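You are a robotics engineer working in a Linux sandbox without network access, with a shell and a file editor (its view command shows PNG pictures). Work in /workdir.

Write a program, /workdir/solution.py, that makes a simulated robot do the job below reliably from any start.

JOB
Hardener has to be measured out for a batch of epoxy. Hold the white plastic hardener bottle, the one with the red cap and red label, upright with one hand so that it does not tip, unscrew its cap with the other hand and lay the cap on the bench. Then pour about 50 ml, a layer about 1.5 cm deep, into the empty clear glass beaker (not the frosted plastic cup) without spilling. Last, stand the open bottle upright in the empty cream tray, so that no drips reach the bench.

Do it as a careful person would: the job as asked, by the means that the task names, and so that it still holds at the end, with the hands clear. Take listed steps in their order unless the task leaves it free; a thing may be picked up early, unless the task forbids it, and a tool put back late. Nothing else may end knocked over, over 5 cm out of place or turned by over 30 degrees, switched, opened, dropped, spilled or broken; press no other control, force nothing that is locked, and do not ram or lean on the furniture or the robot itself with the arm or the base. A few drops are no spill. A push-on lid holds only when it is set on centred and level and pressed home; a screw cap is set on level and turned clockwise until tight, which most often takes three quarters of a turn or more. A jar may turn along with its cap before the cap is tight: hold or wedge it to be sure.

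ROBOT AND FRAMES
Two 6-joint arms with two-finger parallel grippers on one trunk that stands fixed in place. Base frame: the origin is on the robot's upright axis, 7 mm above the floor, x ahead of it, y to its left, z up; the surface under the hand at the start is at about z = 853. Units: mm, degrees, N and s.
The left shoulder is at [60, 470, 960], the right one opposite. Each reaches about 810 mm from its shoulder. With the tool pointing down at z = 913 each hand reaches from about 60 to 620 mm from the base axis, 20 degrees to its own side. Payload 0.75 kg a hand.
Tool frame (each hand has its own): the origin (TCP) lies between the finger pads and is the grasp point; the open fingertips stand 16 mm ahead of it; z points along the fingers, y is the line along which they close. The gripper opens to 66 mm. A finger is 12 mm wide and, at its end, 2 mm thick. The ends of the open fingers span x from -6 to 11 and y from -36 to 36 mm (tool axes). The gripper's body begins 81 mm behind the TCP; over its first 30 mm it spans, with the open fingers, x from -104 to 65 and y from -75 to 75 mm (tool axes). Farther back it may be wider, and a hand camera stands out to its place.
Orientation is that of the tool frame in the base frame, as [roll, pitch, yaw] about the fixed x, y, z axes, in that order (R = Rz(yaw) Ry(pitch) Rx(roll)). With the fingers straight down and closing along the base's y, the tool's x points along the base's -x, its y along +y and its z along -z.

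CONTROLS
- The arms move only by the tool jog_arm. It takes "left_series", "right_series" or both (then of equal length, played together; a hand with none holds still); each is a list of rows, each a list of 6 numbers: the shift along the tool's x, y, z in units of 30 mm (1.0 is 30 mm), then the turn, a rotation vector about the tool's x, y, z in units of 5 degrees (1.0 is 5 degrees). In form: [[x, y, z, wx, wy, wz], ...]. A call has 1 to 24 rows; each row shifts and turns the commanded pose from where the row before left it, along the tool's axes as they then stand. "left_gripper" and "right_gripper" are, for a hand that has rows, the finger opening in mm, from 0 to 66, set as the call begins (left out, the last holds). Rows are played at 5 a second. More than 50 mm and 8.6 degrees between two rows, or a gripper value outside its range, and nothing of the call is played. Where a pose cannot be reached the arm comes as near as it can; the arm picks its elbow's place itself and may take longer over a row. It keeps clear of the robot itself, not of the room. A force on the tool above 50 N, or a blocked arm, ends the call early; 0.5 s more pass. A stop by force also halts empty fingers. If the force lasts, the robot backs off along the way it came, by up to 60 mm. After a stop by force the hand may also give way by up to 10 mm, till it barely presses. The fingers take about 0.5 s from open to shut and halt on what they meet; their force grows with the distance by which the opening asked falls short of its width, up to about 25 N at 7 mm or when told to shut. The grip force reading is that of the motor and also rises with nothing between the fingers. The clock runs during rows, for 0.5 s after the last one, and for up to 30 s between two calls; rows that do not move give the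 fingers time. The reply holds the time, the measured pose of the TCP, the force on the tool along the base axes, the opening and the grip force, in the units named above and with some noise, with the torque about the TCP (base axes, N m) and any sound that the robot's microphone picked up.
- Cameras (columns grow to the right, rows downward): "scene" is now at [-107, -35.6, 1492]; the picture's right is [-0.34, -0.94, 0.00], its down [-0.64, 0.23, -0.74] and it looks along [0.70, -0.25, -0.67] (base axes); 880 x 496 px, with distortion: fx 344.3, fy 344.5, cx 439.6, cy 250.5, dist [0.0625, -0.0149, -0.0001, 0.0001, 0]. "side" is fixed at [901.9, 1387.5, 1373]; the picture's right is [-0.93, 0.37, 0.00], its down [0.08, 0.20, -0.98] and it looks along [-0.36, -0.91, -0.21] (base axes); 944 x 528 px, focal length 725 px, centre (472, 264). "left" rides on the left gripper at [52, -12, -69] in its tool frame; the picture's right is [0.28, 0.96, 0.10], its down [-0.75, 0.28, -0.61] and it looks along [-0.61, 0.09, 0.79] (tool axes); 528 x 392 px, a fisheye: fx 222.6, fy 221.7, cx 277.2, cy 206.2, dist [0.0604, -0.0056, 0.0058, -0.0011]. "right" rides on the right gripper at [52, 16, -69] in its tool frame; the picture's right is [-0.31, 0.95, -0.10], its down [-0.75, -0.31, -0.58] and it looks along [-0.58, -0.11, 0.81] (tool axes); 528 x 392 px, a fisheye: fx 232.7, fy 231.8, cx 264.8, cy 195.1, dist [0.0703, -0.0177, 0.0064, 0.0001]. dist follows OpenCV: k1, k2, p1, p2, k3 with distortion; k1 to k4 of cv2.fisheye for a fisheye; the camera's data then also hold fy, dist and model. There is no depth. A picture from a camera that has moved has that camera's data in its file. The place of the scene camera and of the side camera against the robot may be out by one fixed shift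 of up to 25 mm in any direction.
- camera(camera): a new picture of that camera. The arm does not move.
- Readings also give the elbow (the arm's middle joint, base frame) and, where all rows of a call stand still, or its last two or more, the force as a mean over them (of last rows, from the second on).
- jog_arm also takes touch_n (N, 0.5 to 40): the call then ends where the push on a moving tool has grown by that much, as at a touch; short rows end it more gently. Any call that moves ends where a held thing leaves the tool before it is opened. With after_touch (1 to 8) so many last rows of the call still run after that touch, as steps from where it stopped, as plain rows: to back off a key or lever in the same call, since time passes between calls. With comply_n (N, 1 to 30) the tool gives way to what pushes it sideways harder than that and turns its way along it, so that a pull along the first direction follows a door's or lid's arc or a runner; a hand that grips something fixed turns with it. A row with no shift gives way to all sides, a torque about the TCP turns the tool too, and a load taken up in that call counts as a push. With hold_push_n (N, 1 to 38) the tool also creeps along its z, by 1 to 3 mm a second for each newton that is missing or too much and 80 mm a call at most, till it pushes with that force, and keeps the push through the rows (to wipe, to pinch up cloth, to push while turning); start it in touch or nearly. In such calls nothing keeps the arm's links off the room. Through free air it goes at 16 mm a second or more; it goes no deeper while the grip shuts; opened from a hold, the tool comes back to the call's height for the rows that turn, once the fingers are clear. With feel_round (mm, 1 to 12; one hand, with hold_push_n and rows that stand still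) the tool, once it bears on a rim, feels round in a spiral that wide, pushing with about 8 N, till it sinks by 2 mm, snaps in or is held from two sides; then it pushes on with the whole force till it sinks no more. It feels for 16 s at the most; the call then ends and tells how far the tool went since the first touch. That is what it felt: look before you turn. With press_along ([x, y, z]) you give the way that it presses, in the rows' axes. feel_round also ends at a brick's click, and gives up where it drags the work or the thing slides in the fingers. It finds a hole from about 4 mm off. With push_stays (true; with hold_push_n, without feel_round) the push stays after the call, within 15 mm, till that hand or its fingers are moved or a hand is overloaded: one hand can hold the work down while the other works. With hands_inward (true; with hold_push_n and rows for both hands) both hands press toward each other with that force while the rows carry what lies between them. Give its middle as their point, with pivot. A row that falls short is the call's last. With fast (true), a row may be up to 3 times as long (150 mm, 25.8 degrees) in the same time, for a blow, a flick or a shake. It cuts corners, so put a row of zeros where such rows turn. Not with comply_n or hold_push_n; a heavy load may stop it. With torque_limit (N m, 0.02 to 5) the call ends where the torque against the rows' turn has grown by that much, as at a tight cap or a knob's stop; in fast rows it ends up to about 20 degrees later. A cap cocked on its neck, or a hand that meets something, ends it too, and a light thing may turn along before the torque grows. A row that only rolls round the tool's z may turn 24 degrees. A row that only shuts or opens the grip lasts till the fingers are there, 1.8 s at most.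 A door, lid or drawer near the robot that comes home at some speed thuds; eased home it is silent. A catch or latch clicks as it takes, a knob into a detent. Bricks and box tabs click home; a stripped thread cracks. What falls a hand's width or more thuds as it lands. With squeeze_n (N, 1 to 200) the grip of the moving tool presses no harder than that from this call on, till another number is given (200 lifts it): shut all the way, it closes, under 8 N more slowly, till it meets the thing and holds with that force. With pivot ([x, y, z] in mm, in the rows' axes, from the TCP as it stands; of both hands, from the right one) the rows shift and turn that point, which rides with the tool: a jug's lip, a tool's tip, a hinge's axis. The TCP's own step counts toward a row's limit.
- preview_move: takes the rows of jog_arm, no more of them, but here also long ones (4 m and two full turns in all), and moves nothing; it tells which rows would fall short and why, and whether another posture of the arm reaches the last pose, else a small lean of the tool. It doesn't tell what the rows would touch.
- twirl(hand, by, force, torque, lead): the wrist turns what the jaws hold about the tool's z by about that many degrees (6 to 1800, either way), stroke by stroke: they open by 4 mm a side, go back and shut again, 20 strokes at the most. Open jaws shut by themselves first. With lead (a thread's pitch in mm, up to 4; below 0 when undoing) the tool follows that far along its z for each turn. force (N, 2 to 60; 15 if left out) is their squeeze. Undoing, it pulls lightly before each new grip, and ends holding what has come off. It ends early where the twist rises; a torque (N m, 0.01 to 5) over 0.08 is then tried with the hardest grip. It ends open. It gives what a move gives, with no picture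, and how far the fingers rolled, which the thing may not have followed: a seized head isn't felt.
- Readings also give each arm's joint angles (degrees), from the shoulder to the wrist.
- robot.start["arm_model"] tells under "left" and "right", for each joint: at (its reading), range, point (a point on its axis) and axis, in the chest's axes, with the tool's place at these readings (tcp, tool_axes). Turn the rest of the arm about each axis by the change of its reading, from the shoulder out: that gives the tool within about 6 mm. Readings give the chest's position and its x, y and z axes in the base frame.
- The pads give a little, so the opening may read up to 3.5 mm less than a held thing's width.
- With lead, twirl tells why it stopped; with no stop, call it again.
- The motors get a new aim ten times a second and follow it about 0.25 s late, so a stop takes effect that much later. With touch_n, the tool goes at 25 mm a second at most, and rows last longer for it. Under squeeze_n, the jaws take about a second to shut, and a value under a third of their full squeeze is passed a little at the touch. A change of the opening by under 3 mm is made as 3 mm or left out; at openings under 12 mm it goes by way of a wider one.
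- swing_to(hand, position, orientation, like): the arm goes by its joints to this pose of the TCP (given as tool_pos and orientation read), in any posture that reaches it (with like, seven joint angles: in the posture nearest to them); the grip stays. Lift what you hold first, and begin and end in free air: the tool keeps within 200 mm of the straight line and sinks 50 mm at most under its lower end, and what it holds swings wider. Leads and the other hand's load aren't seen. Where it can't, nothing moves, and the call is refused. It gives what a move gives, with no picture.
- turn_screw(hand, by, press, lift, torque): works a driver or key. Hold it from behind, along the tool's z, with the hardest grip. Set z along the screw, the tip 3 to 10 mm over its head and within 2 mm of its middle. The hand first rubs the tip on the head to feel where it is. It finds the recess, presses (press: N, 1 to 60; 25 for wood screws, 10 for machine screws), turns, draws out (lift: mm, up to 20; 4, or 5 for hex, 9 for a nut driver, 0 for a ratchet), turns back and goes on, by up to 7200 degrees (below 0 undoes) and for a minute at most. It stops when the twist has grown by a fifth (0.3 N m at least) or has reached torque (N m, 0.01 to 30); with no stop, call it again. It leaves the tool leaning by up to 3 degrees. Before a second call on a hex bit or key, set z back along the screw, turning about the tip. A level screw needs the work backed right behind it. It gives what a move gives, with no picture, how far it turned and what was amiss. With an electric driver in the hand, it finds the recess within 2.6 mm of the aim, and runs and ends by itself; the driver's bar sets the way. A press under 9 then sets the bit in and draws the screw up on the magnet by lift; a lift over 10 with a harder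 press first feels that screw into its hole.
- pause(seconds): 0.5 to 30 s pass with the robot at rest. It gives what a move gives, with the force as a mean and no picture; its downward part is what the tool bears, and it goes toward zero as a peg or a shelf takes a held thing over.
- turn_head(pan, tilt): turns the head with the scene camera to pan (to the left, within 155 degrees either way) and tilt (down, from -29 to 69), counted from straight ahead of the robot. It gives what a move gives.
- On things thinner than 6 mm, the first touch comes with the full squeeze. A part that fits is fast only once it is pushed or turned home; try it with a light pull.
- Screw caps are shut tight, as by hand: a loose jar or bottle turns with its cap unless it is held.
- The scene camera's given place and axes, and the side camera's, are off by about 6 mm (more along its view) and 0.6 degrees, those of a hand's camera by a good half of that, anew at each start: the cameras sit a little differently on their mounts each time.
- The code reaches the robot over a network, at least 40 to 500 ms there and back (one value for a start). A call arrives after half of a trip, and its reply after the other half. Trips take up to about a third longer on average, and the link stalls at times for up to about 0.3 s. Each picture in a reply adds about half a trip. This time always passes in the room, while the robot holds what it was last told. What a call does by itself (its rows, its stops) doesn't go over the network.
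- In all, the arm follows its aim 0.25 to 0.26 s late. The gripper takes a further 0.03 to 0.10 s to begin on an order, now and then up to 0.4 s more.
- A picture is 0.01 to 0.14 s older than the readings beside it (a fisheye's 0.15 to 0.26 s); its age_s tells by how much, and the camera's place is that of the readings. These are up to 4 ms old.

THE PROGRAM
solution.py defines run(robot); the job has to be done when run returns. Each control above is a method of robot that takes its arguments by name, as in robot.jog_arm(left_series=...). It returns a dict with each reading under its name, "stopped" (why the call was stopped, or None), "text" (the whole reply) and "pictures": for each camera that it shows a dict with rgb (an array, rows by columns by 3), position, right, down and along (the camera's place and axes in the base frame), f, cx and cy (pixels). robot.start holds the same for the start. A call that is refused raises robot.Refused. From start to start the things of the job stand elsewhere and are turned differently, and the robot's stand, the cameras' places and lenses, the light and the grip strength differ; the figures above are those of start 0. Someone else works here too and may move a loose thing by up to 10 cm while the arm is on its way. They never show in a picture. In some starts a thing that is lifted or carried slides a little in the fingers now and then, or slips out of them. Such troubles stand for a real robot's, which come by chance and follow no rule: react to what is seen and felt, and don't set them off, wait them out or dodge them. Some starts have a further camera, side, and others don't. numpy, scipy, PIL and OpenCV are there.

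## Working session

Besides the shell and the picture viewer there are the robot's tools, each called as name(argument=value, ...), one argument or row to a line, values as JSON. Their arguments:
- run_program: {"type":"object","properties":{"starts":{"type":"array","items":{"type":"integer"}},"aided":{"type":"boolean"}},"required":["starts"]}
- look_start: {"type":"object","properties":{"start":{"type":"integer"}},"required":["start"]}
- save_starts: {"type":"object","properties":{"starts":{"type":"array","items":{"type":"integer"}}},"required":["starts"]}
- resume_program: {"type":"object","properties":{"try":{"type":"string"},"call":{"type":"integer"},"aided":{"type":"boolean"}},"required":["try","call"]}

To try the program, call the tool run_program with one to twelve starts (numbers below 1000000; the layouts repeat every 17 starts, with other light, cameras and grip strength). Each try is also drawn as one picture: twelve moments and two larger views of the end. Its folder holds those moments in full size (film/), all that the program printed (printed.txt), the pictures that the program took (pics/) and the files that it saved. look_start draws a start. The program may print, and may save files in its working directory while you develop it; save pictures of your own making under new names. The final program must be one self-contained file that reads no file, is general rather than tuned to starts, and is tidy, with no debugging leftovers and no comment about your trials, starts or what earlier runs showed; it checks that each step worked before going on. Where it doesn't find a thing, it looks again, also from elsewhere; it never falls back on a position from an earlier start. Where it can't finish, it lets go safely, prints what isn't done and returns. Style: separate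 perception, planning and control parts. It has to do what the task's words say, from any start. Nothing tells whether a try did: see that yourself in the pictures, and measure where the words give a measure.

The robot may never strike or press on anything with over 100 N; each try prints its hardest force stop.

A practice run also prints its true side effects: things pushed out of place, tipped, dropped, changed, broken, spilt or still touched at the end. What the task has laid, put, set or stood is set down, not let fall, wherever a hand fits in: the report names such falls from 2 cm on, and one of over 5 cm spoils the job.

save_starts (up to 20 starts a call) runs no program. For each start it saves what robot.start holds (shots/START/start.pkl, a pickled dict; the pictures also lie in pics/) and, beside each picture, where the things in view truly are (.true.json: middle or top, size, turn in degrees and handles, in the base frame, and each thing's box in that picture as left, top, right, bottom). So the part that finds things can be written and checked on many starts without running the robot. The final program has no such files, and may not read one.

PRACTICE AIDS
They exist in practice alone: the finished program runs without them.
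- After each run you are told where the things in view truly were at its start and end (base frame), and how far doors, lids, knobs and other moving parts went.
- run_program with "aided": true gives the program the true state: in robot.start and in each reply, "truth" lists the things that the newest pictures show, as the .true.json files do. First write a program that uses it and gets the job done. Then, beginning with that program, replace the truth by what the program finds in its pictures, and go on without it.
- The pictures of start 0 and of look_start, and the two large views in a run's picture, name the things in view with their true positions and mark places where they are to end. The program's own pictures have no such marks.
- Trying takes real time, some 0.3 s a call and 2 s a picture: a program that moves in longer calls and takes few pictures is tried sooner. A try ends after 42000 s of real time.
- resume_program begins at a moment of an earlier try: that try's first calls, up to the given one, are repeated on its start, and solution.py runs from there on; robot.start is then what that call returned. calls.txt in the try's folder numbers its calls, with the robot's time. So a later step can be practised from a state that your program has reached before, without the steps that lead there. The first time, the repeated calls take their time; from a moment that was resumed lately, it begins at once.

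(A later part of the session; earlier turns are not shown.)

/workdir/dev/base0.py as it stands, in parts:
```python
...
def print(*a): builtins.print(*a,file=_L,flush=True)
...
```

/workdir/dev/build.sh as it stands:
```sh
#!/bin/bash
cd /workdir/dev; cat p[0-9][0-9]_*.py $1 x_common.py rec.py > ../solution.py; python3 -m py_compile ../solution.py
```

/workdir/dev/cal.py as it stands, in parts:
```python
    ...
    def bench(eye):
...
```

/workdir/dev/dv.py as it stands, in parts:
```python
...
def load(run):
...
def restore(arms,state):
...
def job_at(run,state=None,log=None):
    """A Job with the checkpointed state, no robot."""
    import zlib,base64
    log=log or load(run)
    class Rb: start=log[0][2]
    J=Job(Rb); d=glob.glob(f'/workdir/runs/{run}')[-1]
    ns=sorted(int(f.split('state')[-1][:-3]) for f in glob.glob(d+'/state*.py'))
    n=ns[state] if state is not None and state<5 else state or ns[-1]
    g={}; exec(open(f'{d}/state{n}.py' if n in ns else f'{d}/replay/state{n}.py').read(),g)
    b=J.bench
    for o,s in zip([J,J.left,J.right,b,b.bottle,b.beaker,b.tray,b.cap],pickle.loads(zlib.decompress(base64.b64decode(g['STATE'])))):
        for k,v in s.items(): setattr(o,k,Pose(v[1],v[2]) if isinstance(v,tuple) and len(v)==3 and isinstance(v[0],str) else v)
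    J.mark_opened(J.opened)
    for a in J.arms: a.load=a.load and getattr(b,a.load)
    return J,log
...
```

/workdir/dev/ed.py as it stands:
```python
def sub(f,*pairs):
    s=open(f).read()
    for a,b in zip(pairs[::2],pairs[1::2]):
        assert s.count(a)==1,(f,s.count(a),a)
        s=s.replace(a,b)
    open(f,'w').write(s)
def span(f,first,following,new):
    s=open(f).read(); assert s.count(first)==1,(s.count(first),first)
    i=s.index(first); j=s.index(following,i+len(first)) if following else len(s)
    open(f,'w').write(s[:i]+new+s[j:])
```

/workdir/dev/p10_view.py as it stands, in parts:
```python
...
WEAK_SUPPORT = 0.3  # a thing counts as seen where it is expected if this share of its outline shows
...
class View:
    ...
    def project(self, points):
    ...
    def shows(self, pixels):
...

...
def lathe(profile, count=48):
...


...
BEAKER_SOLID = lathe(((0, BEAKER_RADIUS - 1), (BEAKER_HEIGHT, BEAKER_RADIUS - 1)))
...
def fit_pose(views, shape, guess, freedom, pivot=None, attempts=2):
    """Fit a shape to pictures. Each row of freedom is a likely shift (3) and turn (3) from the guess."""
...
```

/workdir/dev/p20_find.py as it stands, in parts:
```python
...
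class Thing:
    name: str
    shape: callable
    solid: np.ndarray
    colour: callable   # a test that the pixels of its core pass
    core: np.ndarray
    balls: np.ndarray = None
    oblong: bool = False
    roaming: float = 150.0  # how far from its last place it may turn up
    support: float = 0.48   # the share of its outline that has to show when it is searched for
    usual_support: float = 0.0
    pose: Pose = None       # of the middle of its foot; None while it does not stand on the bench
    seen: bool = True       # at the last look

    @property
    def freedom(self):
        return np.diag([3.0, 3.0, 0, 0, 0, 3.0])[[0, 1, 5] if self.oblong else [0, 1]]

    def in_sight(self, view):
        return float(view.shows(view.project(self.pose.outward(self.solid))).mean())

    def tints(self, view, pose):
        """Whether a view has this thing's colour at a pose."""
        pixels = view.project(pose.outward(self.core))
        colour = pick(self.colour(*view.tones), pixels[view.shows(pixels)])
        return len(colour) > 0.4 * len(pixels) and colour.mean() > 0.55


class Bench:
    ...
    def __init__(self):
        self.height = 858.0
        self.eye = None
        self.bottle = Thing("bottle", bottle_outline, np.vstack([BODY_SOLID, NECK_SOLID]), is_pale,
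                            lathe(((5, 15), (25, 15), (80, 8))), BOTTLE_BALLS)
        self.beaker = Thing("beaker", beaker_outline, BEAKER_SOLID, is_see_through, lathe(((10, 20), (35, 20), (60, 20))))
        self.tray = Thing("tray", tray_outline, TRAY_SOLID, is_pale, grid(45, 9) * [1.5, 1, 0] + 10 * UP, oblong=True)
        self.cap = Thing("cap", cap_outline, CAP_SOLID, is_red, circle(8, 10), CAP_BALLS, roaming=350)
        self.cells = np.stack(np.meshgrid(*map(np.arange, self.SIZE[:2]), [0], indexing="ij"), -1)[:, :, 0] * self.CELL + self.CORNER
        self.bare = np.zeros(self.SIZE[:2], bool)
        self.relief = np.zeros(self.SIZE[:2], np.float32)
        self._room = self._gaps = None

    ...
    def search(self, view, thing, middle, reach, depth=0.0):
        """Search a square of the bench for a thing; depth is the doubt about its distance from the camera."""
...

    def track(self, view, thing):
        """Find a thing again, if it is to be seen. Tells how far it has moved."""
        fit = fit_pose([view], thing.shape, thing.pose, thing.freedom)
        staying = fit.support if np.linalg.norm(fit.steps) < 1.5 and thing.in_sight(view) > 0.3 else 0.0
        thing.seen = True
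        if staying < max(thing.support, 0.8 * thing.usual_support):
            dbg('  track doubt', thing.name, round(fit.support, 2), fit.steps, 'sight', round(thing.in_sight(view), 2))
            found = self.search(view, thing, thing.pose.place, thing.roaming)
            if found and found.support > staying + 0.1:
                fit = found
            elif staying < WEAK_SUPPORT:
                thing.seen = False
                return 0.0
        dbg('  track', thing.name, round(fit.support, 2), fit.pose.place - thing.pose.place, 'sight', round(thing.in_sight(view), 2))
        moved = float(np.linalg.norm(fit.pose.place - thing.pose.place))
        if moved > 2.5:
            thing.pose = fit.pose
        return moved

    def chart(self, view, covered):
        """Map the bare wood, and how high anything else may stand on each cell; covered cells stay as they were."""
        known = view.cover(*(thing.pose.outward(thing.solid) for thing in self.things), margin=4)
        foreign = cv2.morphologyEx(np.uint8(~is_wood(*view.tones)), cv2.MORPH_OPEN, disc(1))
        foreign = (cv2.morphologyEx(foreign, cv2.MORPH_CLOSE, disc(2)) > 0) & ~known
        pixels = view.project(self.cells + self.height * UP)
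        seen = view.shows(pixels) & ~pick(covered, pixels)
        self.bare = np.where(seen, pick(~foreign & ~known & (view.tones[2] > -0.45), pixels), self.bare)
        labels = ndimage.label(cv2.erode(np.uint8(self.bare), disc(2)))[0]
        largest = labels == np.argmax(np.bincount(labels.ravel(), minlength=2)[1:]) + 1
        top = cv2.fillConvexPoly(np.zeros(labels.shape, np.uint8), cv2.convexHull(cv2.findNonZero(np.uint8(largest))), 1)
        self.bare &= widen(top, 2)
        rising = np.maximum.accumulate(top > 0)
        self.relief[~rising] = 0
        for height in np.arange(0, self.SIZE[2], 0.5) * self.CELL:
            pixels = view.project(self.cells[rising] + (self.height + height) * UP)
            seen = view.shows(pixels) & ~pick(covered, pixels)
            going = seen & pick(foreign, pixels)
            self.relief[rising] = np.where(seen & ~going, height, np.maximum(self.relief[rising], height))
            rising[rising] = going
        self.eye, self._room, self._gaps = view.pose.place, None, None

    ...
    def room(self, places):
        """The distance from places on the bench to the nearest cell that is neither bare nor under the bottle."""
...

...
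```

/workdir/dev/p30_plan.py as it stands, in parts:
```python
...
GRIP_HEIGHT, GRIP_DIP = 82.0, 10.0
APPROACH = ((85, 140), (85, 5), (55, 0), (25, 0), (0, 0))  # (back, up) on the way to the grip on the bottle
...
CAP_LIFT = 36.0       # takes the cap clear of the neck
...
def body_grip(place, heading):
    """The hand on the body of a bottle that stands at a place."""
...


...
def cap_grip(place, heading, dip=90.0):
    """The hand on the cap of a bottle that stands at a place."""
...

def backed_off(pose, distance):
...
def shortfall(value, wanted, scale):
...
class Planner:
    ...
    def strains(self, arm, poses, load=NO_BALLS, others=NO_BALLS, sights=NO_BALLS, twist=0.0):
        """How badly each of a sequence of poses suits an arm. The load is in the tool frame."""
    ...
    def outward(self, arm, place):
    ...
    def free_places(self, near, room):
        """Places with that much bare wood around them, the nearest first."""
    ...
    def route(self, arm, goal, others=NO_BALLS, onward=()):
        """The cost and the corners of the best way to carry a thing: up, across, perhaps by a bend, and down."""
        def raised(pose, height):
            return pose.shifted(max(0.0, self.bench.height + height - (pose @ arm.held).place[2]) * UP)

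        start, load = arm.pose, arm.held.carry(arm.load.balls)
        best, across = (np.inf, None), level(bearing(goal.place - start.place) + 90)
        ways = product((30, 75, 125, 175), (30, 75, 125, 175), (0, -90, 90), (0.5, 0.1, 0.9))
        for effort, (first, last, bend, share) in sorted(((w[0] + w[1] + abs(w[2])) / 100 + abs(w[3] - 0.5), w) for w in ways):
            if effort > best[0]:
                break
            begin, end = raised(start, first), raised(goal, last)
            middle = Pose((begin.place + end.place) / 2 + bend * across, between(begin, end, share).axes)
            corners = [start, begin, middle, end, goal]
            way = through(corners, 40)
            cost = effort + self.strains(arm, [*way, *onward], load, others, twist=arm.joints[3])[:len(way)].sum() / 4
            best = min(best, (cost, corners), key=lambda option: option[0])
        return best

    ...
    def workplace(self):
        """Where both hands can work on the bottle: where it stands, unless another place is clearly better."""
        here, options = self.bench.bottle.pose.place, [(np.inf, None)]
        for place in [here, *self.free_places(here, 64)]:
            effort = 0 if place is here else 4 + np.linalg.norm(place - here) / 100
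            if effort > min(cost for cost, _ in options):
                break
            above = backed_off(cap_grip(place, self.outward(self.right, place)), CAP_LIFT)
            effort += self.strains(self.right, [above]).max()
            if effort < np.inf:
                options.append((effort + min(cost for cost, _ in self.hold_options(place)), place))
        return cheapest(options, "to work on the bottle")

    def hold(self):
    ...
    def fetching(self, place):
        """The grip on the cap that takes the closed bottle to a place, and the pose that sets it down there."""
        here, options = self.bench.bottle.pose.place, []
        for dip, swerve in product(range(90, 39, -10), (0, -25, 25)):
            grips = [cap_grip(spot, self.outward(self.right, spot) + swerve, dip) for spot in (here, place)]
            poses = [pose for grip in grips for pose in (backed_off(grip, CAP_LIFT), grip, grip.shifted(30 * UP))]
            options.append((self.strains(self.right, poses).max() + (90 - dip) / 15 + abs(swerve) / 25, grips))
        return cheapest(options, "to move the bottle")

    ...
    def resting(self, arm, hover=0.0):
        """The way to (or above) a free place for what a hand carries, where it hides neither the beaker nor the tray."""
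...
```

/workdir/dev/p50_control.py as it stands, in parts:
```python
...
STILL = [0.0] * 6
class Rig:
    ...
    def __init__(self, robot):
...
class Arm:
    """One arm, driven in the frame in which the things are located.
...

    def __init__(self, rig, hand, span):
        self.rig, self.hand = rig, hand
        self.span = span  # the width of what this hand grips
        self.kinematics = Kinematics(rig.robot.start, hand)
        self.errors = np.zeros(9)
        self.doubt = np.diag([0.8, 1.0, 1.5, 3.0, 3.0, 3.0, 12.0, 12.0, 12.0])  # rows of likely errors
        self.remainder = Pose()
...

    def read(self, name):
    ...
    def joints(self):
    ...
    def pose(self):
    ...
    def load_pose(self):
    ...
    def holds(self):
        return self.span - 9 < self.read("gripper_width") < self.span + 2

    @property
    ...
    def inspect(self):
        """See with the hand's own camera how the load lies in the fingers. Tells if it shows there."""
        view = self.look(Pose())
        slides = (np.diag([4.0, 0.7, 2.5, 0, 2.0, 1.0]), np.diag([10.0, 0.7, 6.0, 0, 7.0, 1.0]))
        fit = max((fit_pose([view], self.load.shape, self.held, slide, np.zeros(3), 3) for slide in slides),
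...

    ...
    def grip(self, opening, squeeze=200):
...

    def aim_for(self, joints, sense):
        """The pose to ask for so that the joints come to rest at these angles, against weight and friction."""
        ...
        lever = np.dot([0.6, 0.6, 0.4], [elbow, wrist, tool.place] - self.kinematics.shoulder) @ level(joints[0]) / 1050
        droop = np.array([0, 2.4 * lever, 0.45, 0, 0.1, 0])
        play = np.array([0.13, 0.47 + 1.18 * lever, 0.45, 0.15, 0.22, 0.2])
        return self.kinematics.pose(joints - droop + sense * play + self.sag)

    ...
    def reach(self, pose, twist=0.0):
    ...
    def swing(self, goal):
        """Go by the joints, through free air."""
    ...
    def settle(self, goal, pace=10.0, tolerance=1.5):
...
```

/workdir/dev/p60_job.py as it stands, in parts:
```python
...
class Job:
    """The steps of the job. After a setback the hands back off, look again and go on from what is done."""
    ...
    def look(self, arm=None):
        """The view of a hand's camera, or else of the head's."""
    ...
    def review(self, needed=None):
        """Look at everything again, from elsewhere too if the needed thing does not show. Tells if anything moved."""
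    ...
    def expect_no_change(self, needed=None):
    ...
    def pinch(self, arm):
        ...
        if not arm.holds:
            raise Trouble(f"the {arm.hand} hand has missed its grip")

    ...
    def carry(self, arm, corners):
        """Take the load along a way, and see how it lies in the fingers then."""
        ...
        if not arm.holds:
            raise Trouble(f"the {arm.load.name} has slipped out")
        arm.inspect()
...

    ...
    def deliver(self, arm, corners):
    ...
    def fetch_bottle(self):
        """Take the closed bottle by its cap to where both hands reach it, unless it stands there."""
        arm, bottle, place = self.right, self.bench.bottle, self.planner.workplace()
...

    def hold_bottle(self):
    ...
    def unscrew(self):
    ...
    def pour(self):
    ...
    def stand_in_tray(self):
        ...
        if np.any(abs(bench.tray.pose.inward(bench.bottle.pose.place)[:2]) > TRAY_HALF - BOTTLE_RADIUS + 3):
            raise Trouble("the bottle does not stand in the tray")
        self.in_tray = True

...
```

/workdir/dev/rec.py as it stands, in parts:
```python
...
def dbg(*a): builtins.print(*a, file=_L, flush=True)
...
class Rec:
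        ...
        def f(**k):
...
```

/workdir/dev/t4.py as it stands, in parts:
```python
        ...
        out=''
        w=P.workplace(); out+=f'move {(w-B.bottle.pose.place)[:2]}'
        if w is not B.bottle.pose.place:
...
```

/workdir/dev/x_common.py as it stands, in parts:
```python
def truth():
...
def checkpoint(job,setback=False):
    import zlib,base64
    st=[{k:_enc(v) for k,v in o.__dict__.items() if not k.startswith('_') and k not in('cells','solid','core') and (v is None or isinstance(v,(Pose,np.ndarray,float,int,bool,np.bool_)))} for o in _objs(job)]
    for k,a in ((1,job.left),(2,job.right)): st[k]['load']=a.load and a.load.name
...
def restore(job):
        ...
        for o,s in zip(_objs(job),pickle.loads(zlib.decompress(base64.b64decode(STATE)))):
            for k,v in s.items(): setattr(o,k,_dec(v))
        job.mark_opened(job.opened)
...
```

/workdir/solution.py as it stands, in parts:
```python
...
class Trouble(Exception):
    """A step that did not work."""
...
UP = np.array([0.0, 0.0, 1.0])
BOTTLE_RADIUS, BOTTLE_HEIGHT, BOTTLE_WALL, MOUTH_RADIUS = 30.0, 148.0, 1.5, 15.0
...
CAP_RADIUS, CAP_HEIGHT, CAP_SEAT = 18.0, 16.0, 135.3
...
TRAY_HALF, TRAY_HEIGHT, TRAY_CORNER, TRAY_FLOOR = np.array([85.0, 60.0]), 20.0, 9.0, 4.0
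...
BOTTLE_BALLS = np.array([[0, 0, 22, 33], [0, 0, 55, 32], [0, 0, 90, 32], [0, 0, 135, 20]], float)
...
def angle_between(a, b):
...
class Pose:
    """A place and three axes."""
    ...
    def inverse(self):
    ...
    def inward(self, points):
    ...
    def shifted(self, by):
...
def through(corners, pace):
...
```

```bash
cd /workdir/dev; grep -A2 "track doubt beaker" ../runs/013_start{58,60,62,63,61}/dev.txt | grep beaker | cut -c13-190; grep -B3 -A3 "learn right 0.28" ../runs/013_start53/dev.txt | grep -v SAG | cut -c1-170
```

```text
start58/dev.txt:  track doubt beaker 0.86 [0.3 0.2] sight 0.23
start58/dev.txt-  search beaker [(0.24, [479.0, 142.0, 858.0], False), (0.16, [342.0, 267.0, 858.0], False), (0.16, [326.0, 188.0, 858.0], False), (0.12, [496.0, 34.0, 858.0], Fa
start58/dev.txt:  track doubt beaker 0.86 [0.3 0.1] sight 0.23
start58/dev.txt-  search beaker [(0.23, [479.0, 142.0, 858.0], False), (0.1, [286.0, 196.0, 858.0], False), (0.0, [336.0, 248.0, 858.0], False), (0.18, [502.0, 34.0, 858.0], Fals
start58/dev.txt:  track doubt beaker 0.83 [0.2 0.1] sight 0.23
start58/dev.txt-  search beaker [(0.24, [479.0, 142.0, 858.0], False), (0.15, [286.0, 127.0, 858.0], False), (0.03, [332.0, 248.0, 858.0], False), (0.12, [522.0, 237.0, 858.0], F
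start58/dev.txt:  track doubt beaker 0.84 [0.3 0.1] sight 0.23
start58/dev.txt-  search beaker [(0.24, [479.0, 142.0, 858.0], False), (0.16, [286.0, 127.0, 858.0], False), (0.01, [336.0, 248.0, 858.0], False), (0.14, [496.0, 33.0, 858.0], Fa
start60/dev.txt:  track doubt beaker 0.83 [ 0.4 -0.1] sight 0.2
start60/dev.txt-  search beaker [(0.18, [421.0, 123.0, 870.0], False), (0.22, [540.0, 112.0, 870.0], False), (0.1, [507.0, -103.0, 870.0], False), (0.09, [498.0, 95.0, 870.0], Fa
start62/dev.txt:  track doubt beaker 0.0 [0. 0.] sight 0.14
start62/dev.txt-  search beaker [(0.13, [365.0, 270.0, 881.0], False), (0.15, [383.0, 20.0, 881.0], False), (0.13, [391.0, 94.0, 881.0], False), (0.1, [314.0, 211.0, 881.0], Fals
start62/dev.txt:  track doubt beaker 0.51 [-0.   0.1] sight 0.78
start62/dev.txt-  search beaker [(0.51, [440.0, 168.0, 881.0], True), (0.19, [553.0, 280.0, 881.0], False), (0.4, [564.0, 209.0, 881.0], False), (0.16, [397.0, 223.0, 881.0], Fal
start62/dev.txt-  track beaker 0.51 [-0.1  0.2  0. ] sight 0.78
start63/dev.txt:  track doubt beaker 0.0 [0. 0.] sight 0.22
start63/dev.txt-  search beaker [(0.29, [316.0, -125.0, 854.0], False), (0.08, [346.0, 117.0, 854.0], False), (0.21, [517.0, 147.0, 854.0], False), (0.36, [507.0, -112.0, 854.0],
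start61/dev.txt:  track doubt beaker 0.34 [-0.  -0.4] sight 0.31
start61/dev.txt-  search beaker [(0.27, [391.0, 8.0, 860.0], False), (0.0, [552.0, -136.0, 860.0], False), (0.34, [413.0, -163.0, 860.0], False), (0.15, [439.0, -149.0, 860.0], F
start61/dev.txt-  track beaker 0.34 [-0.1 -1.2  0. ] sight 0.31
start61/dev.txt:  track doubt beaker 0.45 [ 0.1 -0.3] sight 0.93
start61/dev.txt-  search beaker [(0.45, [479.0, -63.0, 860.0], False), (0.25, [451.0, 10.0, 860.0], False), (0.25, [391.0, 7.0, 860.0], False), (0.24, [569.0, 73.0, 860.0], False
start61/dev.txt-  track beaker 0.45 [ 0.2 -1.   0. ] sight 0.93
start61/dev.txt:  track doubt beaker 0.38 [-0.3 -0.1] sight 0.55
start61/dev.txt-  search beaker [(0.28, [451.0, 11.0, 860.0], False), (0.23, [391.0, 5.0, 860.0], False), (0.33, [479.0, -63.0, 860.0], False), (0.25, [529.0, -155.0, 860.0], Fal
start61/dev.txt-  track beaker 0.38 [-0.9 -0.4  0. ] sight 0.55
start61/dev.txt:  track doubt beaker 0.4 [-0.3 -0.1] sight 0.58
start61/dev.txt-  search beaker [(0.27, [451.0, 11.0, 860.0], False), (0.21, [390.0, 5.0, 860.0], False), (0.34, [487.0, -64.0, 860.0], False), (0.25, [535.0, -19.0, 860.0], Fals
start61/dev.txt-  track beaker 0.4 [-0.9 -0.3  0. ] sight 0.58
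  search tray [(0.95, [599.0, 227.0, 872.0], True), (0.9, [600.0, 225.0, 872.0], True), (0.84, [597.0, 230.0, 872.0], True), (0.72, [620.0, 247.0, 872.0], True), (0.72, [
  track tray 0.95 [ 0.  -0.1  0. ] sight 0.23
  track cap 0.84 [0.1 0.1 0. ] sight 1.0
  learn right 0.28 moved [-0.9 -0.4 -0.7] [-0.4 -0.4 -0.2] chi 1.8
  settle right 0 [-1.2  1.3  0.4] [0.2 0.1 0.2] q [ 59.7  20.7 102.5 -34.6  23.7  52.5]
  track beaker 0.65 [0.1 0.1 0. ] sight 1.0
```

```bash
cd /workdir/dev; python3 - <<'E'
from ed import *
sub('p20_find.py',
'''    support: float = 0.48   # the share of its outline that has to show when it is searched for
''','''    support: float = 0.55   # the share of its outline that has to show when it is searched for
    heft: float = 0.0       # what it adds to the load of a shoulder, as a share of the arm's own
''',
'''    def in_sight(self, view):
        return float(view.shows(view.project(self.pose.outward(self.solid))).mean())
''','''    def in_sight(self, view, pose):
        return float(view.shows(view.project(pose.outward(self.solid))).mean())
''',
'''(80, 8))), BOTTLE_BALLS)''','''(80, 8))), BOTTLE_BALLS, support=0.45, heft=0.16)''',
'''        self.beaker = Thing("beaker", beaker_outline, BEAKER_SOLID, is_see_through, lathe(((10, 20), (35, 20), (60, 20))))
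''','''        self.beaker = Thing("beaker", beaker_outline, BEAKER_SOLID, is_see_through,
                            lathe(((10, 20), (35, 20), (60, 20))), support=0.44)
''')
span('p20_find.py','    def track(self, view, thing):','    def chart(','''    def track(self, view, thing):
        """Find a thing again, if it is to be seen. Tells how far it has moved."""
        fit, sight = fit_pose([view], thing.shape, thing.pose, thing.freedom), thing.in_sight(view, thing.pose)
        staying = fit.support if np.linalg.norm(fit.steps) < 1.5 else 0.0
        thing.seen = staying > WEAK_SUPPORT and sight > 0.3
        if not thing.seen or staying < max(thing.support, 0.8 * thing.usual_support):
            dbg('  track doubt', thing.name, round(fit.support, 2), fit.steps, 'sight', round(sight, 2))
            found = self.search(view, thing, thing.pose.place, thing.roaming)
            if found and found.support * thing.in_sight(view, found.pose) > staying * sight + 0.1:
                fit, thing.seen = found, True
        dbg('  track', thing.name, round(fit.support, 2), fit.pose.place - thing.pose.place, 'sight', round(sight, 2), thing.seen)
        moved = float(np.linalg.norm(fit.pose.place - thing.pose.place)) if thing.seen else 0.0
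        if moved > 2.5:
            thing.pose = fit.pose
        return moved

''')
sub('p50_control.py',
'''    def __init__(self, rig, hand, span):
        self.rig, self.hand = rig, hand
        self.span = span  # the width of what this hand grips
''','''    def __init__(self, rig, hand, widths):
        self.rig, self.hand = rig, hand
        self.widths = widths  # the least and the most that the opening reads with a proper grip
''',
'''        return self.span - 9 < self.read("gripper_width") < self.span + 2
''','''        return self.widths[0] < self.read("gripper_width") < self.widths[1]
''',
'''    def aim_for(self, joints, sense):''','''    def pinch(self, squeeze=200):
        """Grip, without asking for an opening so small that the fingers would snatch at a thing that slips."""
        self.grip(self.widths[0] - 3, squeeze)
        if not self.holds:
            raise Trouble(f"the {self.hand} hand has missed its grip")

    def aim_for(self, joints, sense):''',
'''        droop = np.array([0, 2.4 * lever, 0.45, 0, 0.1, 0])
        play = np.array([0.13, 0.47 + 1.18 * lever, 0.45, 0.15, 0.22, 0.2])
''','''        lever *= 1 + self.load.heft if self.carries else 1
        droop = np.array([0, 2.45 * lever, 0.47, 0, 0.1, 0])
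        play = np.array([0.13, 0.38 + 1.38 * lever, 0.47, 0.15, 0.22, 0.2])
''')
E
grep -n "span\|pinch" p[0-9]*.py; python3 - <<'E'
import pickle,glob
for d in sorted(glob.glob('/workdir/runs/01[23]_*/log.pkl')):
    log=pickle.load(open(d,'rb')); o=[]
    for h in ('left','right'):
        w=[(a['squeeze_n'],r[h+'_gripper_width'],r[h+'_grip_force']) for n,a,r in log if a.get(h+'_gripper')==0]
        o.append(str(w[:2] if h=='left' else [x for x in w if x[0]==6][:1]+[min(x[1] for x in w),max(x[1] for x in w)]))
    print(d.split('/')[-2][-2:],*o)
E
```

```text
p00_head.py:179:        span = pose.place - self.hand * pose.z - self.shoulder
p00_head.py:180:        length = np.linalg.norm(span)
p00_head.py:183:        lean = angle_between(UP, span)
p00_head.py:187:        wrist = (turn([0, 0, bearing(span)]) @ turn([0, lean + far, 0])).T @ pose.axes
p00_head.py:190:        joints = np.array([bearing(span), shoulder, lean + far - shoulder, twist,
p50_control.py:154:    def pinch(self, squeeze=200):
p60_job.py:101:    def pinch(self, arm):
p60_job.py:108:        self.pinch(arm)
p60_job.py:201:            self.pinch(arm)
46 [(6, 55.9, 6.2), (200, 55.4, 32.0)] [(6, 35.0, 8.4), 33.7, 35.0]
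50 [(6, 56.1, 6.6), (200, 55.9, 31.3)] [33.7, 34.3]
51 [(6, 57.8, 5.4), (200, 57.2, 31.8)] [34.0, 34.6]
52 [(6, 56.1, 7.3), (200, 55.8, 32.6)] [33.8, 34.4]
53 [(6, 56.2, 6.6), (200, 55.9, 32.6)] [33.9, 34.5]
54 [(6, 56.5, 7.2), (200, 56.2, 30.7)] [(6, 35.0, 4.9), 33.8, 35.0]
55 [(6, 56.6, 6.2), (200, 56.4, 24.8)] [33.9, 34.4]
56 [(6, 57.1, 7.8), (200, 56.6, 32.2)] [(6, 34.5, 7.2), 33.8, 34.5]
57 [(6, 57.0, 7.2), (200, 56.0, 32.0)] [(6, 34.9, 6.8), 33.6, 34.9]
58 [(6, 56.5, 4.9), (200, 56.2, 22.8)] [34.0, 34.6]
59 [(6, 56.2, 7.2), (200, 55.7, 31.9)] [33.6, 34.3]
60 [(6, 56.4, 3.7), (200, 56.1, 28.1)] [(6, 35.1, 6.5), 33.8, 35.1]
61 [(6, 56.3, 5.7), (200, 55.7, 24.7)] [(6, 35.3, 4.7), 33.9, 35.3]
62 [(6, 56.3, 4.1), (200, 56.0, 19.2)] [33.9, 34.7]
63 [(6, 56.7, 6.2), (200, 56.3, 32.1)] [(6, 35.1, 7.0), 33.7, 35.1]
64 [(6, 56.2, 7.1), (200, 56.0, 32.0)] [33.8, 34.5]
```

```bash
cd /workdir/dev; sed -n 78,86p ../runs/013_start61/calls.txt | cut -c1-260; ls ../runs/013_start61
```

```text
78 108.9 s turn_head
79 109.0 s camera
80 111.9 s swing_to
81 111.9 s camera
82 114.0 s jog_arm
83 116.0 s swing_to
84 117.0 s turn_head
85 117.1 s camera
86 119.6 s swing_to
calls.txt
dev.txt
film
film.png
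gauge180.pkl
log.pkl
pics
printed.txt
solution.py
state140.py
state157.py
state28.py
state300.py
state51.py
state74.py
state8.py
state81.py
```

```bash
cd /workdir/dev; python3 - <<'E'
from ed import *
span('p50_control.py','''        view = self.look(Pose())
        slides''','''        dbg('  inspect\'''','''        view, sunk = self.look(Pose()), self.held.shifted(-22 * UP @ self.pose.axes)
        slight, wide = np.diag([4.0, 0.7, 2.5, 0, 2.0, 1.0]), np.diag([10.0, 0.7, 6.0, 0, 7.0, 1.0])
        fits = [fit_pose([view], self.load.shape, self.held, slight, np.zeros(3), 3)]
        if fits[0].support < 0.65:
            fits += [fit_pose([view], self.load.shape, guess, wide, np.zeros(3), 3) for guess in (self.held, sunk)]
        fit = max(fits, key=lambda fit: fit.support)
''')
sub('p30_plan.py',
'arm.kinematics.crook, 48, 8)','arm.kinematics.crook, 52, 7)',
'''            cost = effort + self.strains(arm, [*way, *onward], load, others, twist=arm.joints[3])[:len(way)].sum() / 4
''','''            cost = effort + self.strains(arm, [*way, *onward], load, others, twist=arm.joints[3])[:len(way)].sum() / 4
            cost += shortfall(self.bench.room(np.array([(pose @ arm.held).place for pose in way])), BOTTLE_RADIUS, 50)
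''',
'''        """The cost and the corners of the best way to carry a thing: up, across, perhaps by a bend, and down."""''',
'''        """The cost and the corners of the best way to carry a thing: up, across bare wood if it can, and down."""''',
'''    def workplace(self):
        """Where both hands can work on the bottle: where it stands, unless another place is clearly better."""
        here, options = self.bench.bottle.pose.place, [(np.inf, None)]
        for place in [here, *self.free_places(here, 64)]:
            effort = 0 if place is here else 4 + np.linalg.norm(place - here) / 100
            if effort > min(cost for cost, _ in options):
                break
            above = backed_off(cap_grip(place, self.outward(self.right, place)), CAP_LIFT)
            effort += self.strains(self.right, [above]).max()
''','''    def workplace(self, capped):
        """Where the hands can work on the bottle: where it stands, unless another place is clearly better."""
        here, options = self.bench.bottle.pose.place, [(np.inf, None)]
        for place in [here, *self.free_places(here, 64)]:
            effort = 0 if place is here else (4 if capped else 12) + np.linalg.norm(place - here) / 100
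            if effort > min(cost for cost, _ in options):
                break
            if capped or place is not here:
                above = backed_off(cap_grip(place, self.outward(self.right, place)), CAP_LIFT)
                effort += self.strains(self.right, [above]).max()
''',
'''"""The grip on the cap that takes the closed bottle to a place, and the pose that sets it down there."""''',
'''"""The grip from above that takes the bottle to a place, and the pose that sets it down there."""''',
'''def drawn_back(''','''def is_askew(held):
    """Whether the bottle lies in the fingers far from how a grip on its body takes it."""
    proper = body_grip(np.zeros(3), 0).inverse()
    return abs(held.inverse().place[2] - GRIP_HEIGHT) > 12 or angle_between(held.z, proper.z) > 10


def drawn_back(''')
sub('p60_job.py',
'ATTEMPTS = 8','ATTEMPTS = 12',
'''Arm(self.rig, "left", 2 * BOTTLE_RADIUS), Arm(self.rig, "right", 2 * CAP_RADIUS)''','''Arm(self.rig, "left", BODY_WIDTHS), Arm(self.rig, "right", TOP_WIDTHS)''',
'''WANTED_DEPTH = 15.0
''','''BODY_WIDTHS, TOP_WIDTHS = (50.0, 62.0), (22.0, 38.0)  # of a grip on the bottle's body, and on its cap or neck
WANTED_DEPTH = 15.0
''',
'''        self.opened = self.cap_laid = self.in_tray = False
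''','''        self.opened = self.cap_laid = False
''',
'''    # ---- Looking
''','''    @property
    def in_tray(self):
        bottle, tray = self.bench.bottle, self.bench.tray
        if not (bottle.pose and bottle.seen):
            return False
        return bool(np.all(abs(tray.pose.inward(bottle.pose.place)[:2]) < TRAY_HALF - BOTTLE_RADIUS + 3))

    # ---- Looking
''',
'''    def pinch(self, arm):
        arm.grip(0)
        if not arm.holds:
            raise Trouble(f"the {arm.hand} hand has missed its grip")

''','',
'''        arm.grip(0, squeeze=6)
        self.pinch(arm)
''','''        arm.grip(0, squeeze=6)
        arm.pinch()
''',
'''            self.pinch(arm)
''','''            arm.pinch()
''',
'''        """Take the closed bottle by its cap to where both hands reach it, unless it stands there."""
        arm, bottle, place = self.right, self.bench.bottle, self.planner.workplace()
''','''        """Take the bottle by its top to where the hands can work on it, unless it stands there."""
        arm, bottle = self.right, self.bench.bottle
        self.review(bottle)
        place = self.planner.workplace(not self.opened)
''',
'''        if np.any(abs(bench.tray.pose.inward(bench.bottle.pose.place)[:2]) > TRAY_HALF - BOTTLE_RADIUS + 3):
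            raise Trouble("the bottle does not stand in the tray")
        self.in_tray = True
''','''        if not self.in_tray:
            raise Trouble("the bottle does not stand in the tray")
''',
'''            if arm.carries and not arm.holds:
''','''            if arm.carries and (not arm.holds or arm.load_pose.place[2] < bench.height + 8):
''',
'''        if right.load is bench.bottle:
            self.deliver(right, self.planner.resting(right))
''','''        if right.load is bench.bottle:
            self.deliver(right, self.planner.resting(right))
        if left.carries and not self.poured and is_askew(left.held):
            self.deliver(left, self.planner.resting(left))
''',
'''        if not self.left.load:
            self.review(self.bench.bottle)
            self.hold_bottle()
        if not self.poured:
            self.pour()
            dbg('#', checkpoint(self))
        self.stand_in_tray()
''','''        if not self.poured:
            self.take_bottle()
            self.pour()
            dbg('#', checkpoint(self))
        if not self.in_tray:
            self.take_bottle()
            self.stand_in_tray()
''',
'''            self.fetch_bottle()
            self.hold_bottle()
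            self.unscrew()
''','''            self.take_bottle()
            self.unscrew()
''',
'''    def mark_opened(''','''    def take_bottle(self):
        if not self.left.load:
            self.fetch_bottle()
            self.hold_bottle()

    def mark_opened(''')
span('p60_job.py','    def carry(self, arm, corners):',"        dbg('carried'",'''    def carry(self, arm, corners):
        """Take the load along a way in short stages, and see after each that the load and the bench are as planned."""
        planned = arm.held.carry(arm.load.balls)
        arm.load.pose = None
        for stage in [corners[1], *through(corners[1:], 80)]:
            arm.settle(stage, pace=12, tolerance=10)
            if not arm.holds:
                raise Trouble(f"the {arm.load.name} has slipped out")
            arm.inspect()
            if np.linalg.norm(arm.held.carry(arm.load.balls) - planned, axis=1).max() > 12:
                raise Trouble(f"the {arm.load.name} has slid in the fingers")
            self.expect_no_change()
''')
sub('p60_job.py','''        self.carry(arm, corners[:-1])
        self.expect_no_change()
''','''        self.carry(arm, corners[:-1])
''')
E
sed -i "s/for k,v in s.items(): setattr(o,k,_dec(v))/for k,v in s.items(): k=='in_tray' or setattr(o,k,_dec(v))/; s/k not in('cells','solid','core')/k not in('cells','solid','core','support','heft','roaming','balls')/" x_common.py
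sed -i "s/for k,v in s.items(): setattr(o,k,Pose(v\[1\]/for k,v in s.items(): k=='in_tray' or setattr(o,k,Pose(v[1]/" dv.py
sed -i "s/k=='in_tray' or/k in('in_tray','support') or/" x_common.py dv.py; sed -i 's/P.workplace()/P.workplace(True)/' t4.py
cat > /tmp/x1.py <<'E'

def run(robot):
    job=Job(robot); job.back_off=lambda:None; restore(job); arm=job.left
    grip=job.planner.hold(); above=drawn_back(grip,*APPROACH[0]); q=arm.reach(above); q0=arm.joints
    print(q0,q,[arm.kinematics.pose(x).place.round() for x in np.linspace(q0,q,6)])
    for k in range(3):
        try: arm.swing(above); print('ok',arm.joints); break
        except Trouble as t: print(t)
    else:
        arm.swing((arm.remainder@arm.kinematics.pose((q0+q)/2+arm.errors[:6]).shifted(arm.errors[6:]))); print('mid',arm.joints); arm.swing(above); print(arm.joints)
E
./build.sh "../runs/013_start61/state81.py /tmp/x1.py"
```

```text
(no output)
```

resume_program(
  try="013_start61",
  call=81,
  aided=true,
)

```text
start 61: the program ran to its end; ended at 115 s after 1 calls; force stops 0; side effects: none; picture: runs/014_start61/film.png
truly, at the start (base frame, mm): hardener bottle middle [503.0, -299.0, 937.0], turned 107.0 degrees; resin bench top [582.0, 357.0, 863.0], turned -87.0 degrees; lab beaker middle [484.0, -59.0, 910.0], turned 51.0 degrees; finished tray middle [457.0, 135.0, 873.0], turned -89.0 degrees; hardener bottle cap middle [503.0, -299.0, 1006.0], turned 107.0 degrees; robot print middle [585.0, 478.0, 891.0], turned -57.0 degrees; serpent print middle [571.0, 377.0, 892.0], turned -87.0 degrees; owl print middle [581.0, 558.0, 893.0], turned -87.0 degrees; sponge middle [573.0, -104.0, 877.0]; tower print middle [568.0, 689.0, 895.0], turned -7.0 degrees
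truly, at the end (base frame, mm): hardener bottle middle [374.0, -209.0, 937.0], turned 126.0 degrees; resin bench top [582.0, 357.0, 863.0], turned -87.0 degrees; lab beaker middle [484.0, -59.0, 910.0], turned 51.0 degrees; finished tray middle [457.0, 135.0, 873.0], turned -89.0 degrees; hardener bottle cap middle [374.0, -209.0, 1006.0], turned 126.0 degrees; sponge middle [573.0, -104.0, 877.0]; airbrush cup middle [590.0, -14.0, 877.0], turned -34.0 degrees; measuring cup middle [649.0, -232.0, 900.0], turned -96.0 degrees; glove drawer middle [463.0, -145.0, 727.0], slid to 0.0 (shut 0.0, open 330.0); brass nozzle block middle [671.0, -73.0, 877.0], turned -46.0 degrees; fresh carbon cartridge middle [628.0, -397.0, 928.0], turned -85.0 degrees
truly, parts that move: print drawer slides from 0 (shut) to 330 (open) mm: 0 at the start, 0 to 0 on the way, 0 at the end; fume filter door turns from 0 (shut) to 110 (open) degrees: 0 at the start, 0 to 0 on the way, 0 at the end; glove drawer slides from 0 (shut) to 330 (open) mm: 0 at the start, 0 to 0 on the way, 0 at the end; fume filter speed dial turns from 0 (shut) to 120 (open) degrees: 0 at the start, 0 to 0 on the way, 0 at the end; ultrasonic cleaner start key slides from 0 (shut) to 3 (open) mm: -0 at the start, -0 to -0 on the way, -0 at the end
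[-59.3  27.8  53.6 -10.4  60.5  22.4] [-60.   27.4  78.2  76.  -18.4 -67.6] [array([ 346.,  -72., 1088.]), array([ 401.,  -75., 1088.]), array([ 431.,  -83., 1101.]), array([ 429., -102., 1114.]), array([ 396., -125., 1110.]), array([ 340., -138., 1082.])]
ok [-60.3  27.1  78.2  75.3 -18.4 -66.7]
```

```bash
cd /workdir/dev; cat > mkinj.py <<'E'
import sys,pickle,glob
# usage: mkinj.py start:method:nth_jog ...   (drops the load at the nth loaded jog inside that Job method)
T={}
for w in sys.argv[1:]:
    s,m,n=w.split(':'); r=pickle.load(open(sorted(glob.glob(f'/workdir/runs/*_start{s}/log.pkl'))[0],'rb'))[0][2]
    T[tuple(round(x) for x in r['left_tool_pos'][:2]+r['right_tool_pos'][:2])]=(m,int(n))
open('/tmp/inj.py','w').write('''
INJ=%r
_init=Job.__init__
def _i(job,robot):
    import inspect
    _init(job,robot); s=robot.start; k=np.array(s['left_tool_pos'][:2]+s['right_tool_pos'][:2]); plan=[v for key,v in INJ.items() if abs(k-key).max()<1.1 or 'STATE' in globals()]
    if not plan: return
    (m,n),count=plan[0],[0]
    for arm in job.arms:
        def jog(rows,arm=arm,jog0=arm.jog,**o):
            if arm.carries and any(f.function==m for f in inspect.stack(0)):
                count[0]+=1
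                if count[0]==n:
                    jog0([STILL],**{arm.hand+'_gripper':66.0 if arm.hand=='left' else 44.0}); dbg('INJECTED',m,n,*truth()); o[arm.hand+'_gripper']=arm.widths[0]-3
                    rows=rows[:3]
            return jog0(rows,**o)
        arm.jog=jog
Job.__init__=_i
'''%T)
E
python3 mkinj.py 53:pour:2 54:pour:4 55:unscrew:2 56:lay_cap:3 57:stand_in_tray:3 58:lay_cap:2 60:pour:3 62:pour:5 63:pour:2; ./build.sh /tmp/inj.py
```

```text
(no output)
```

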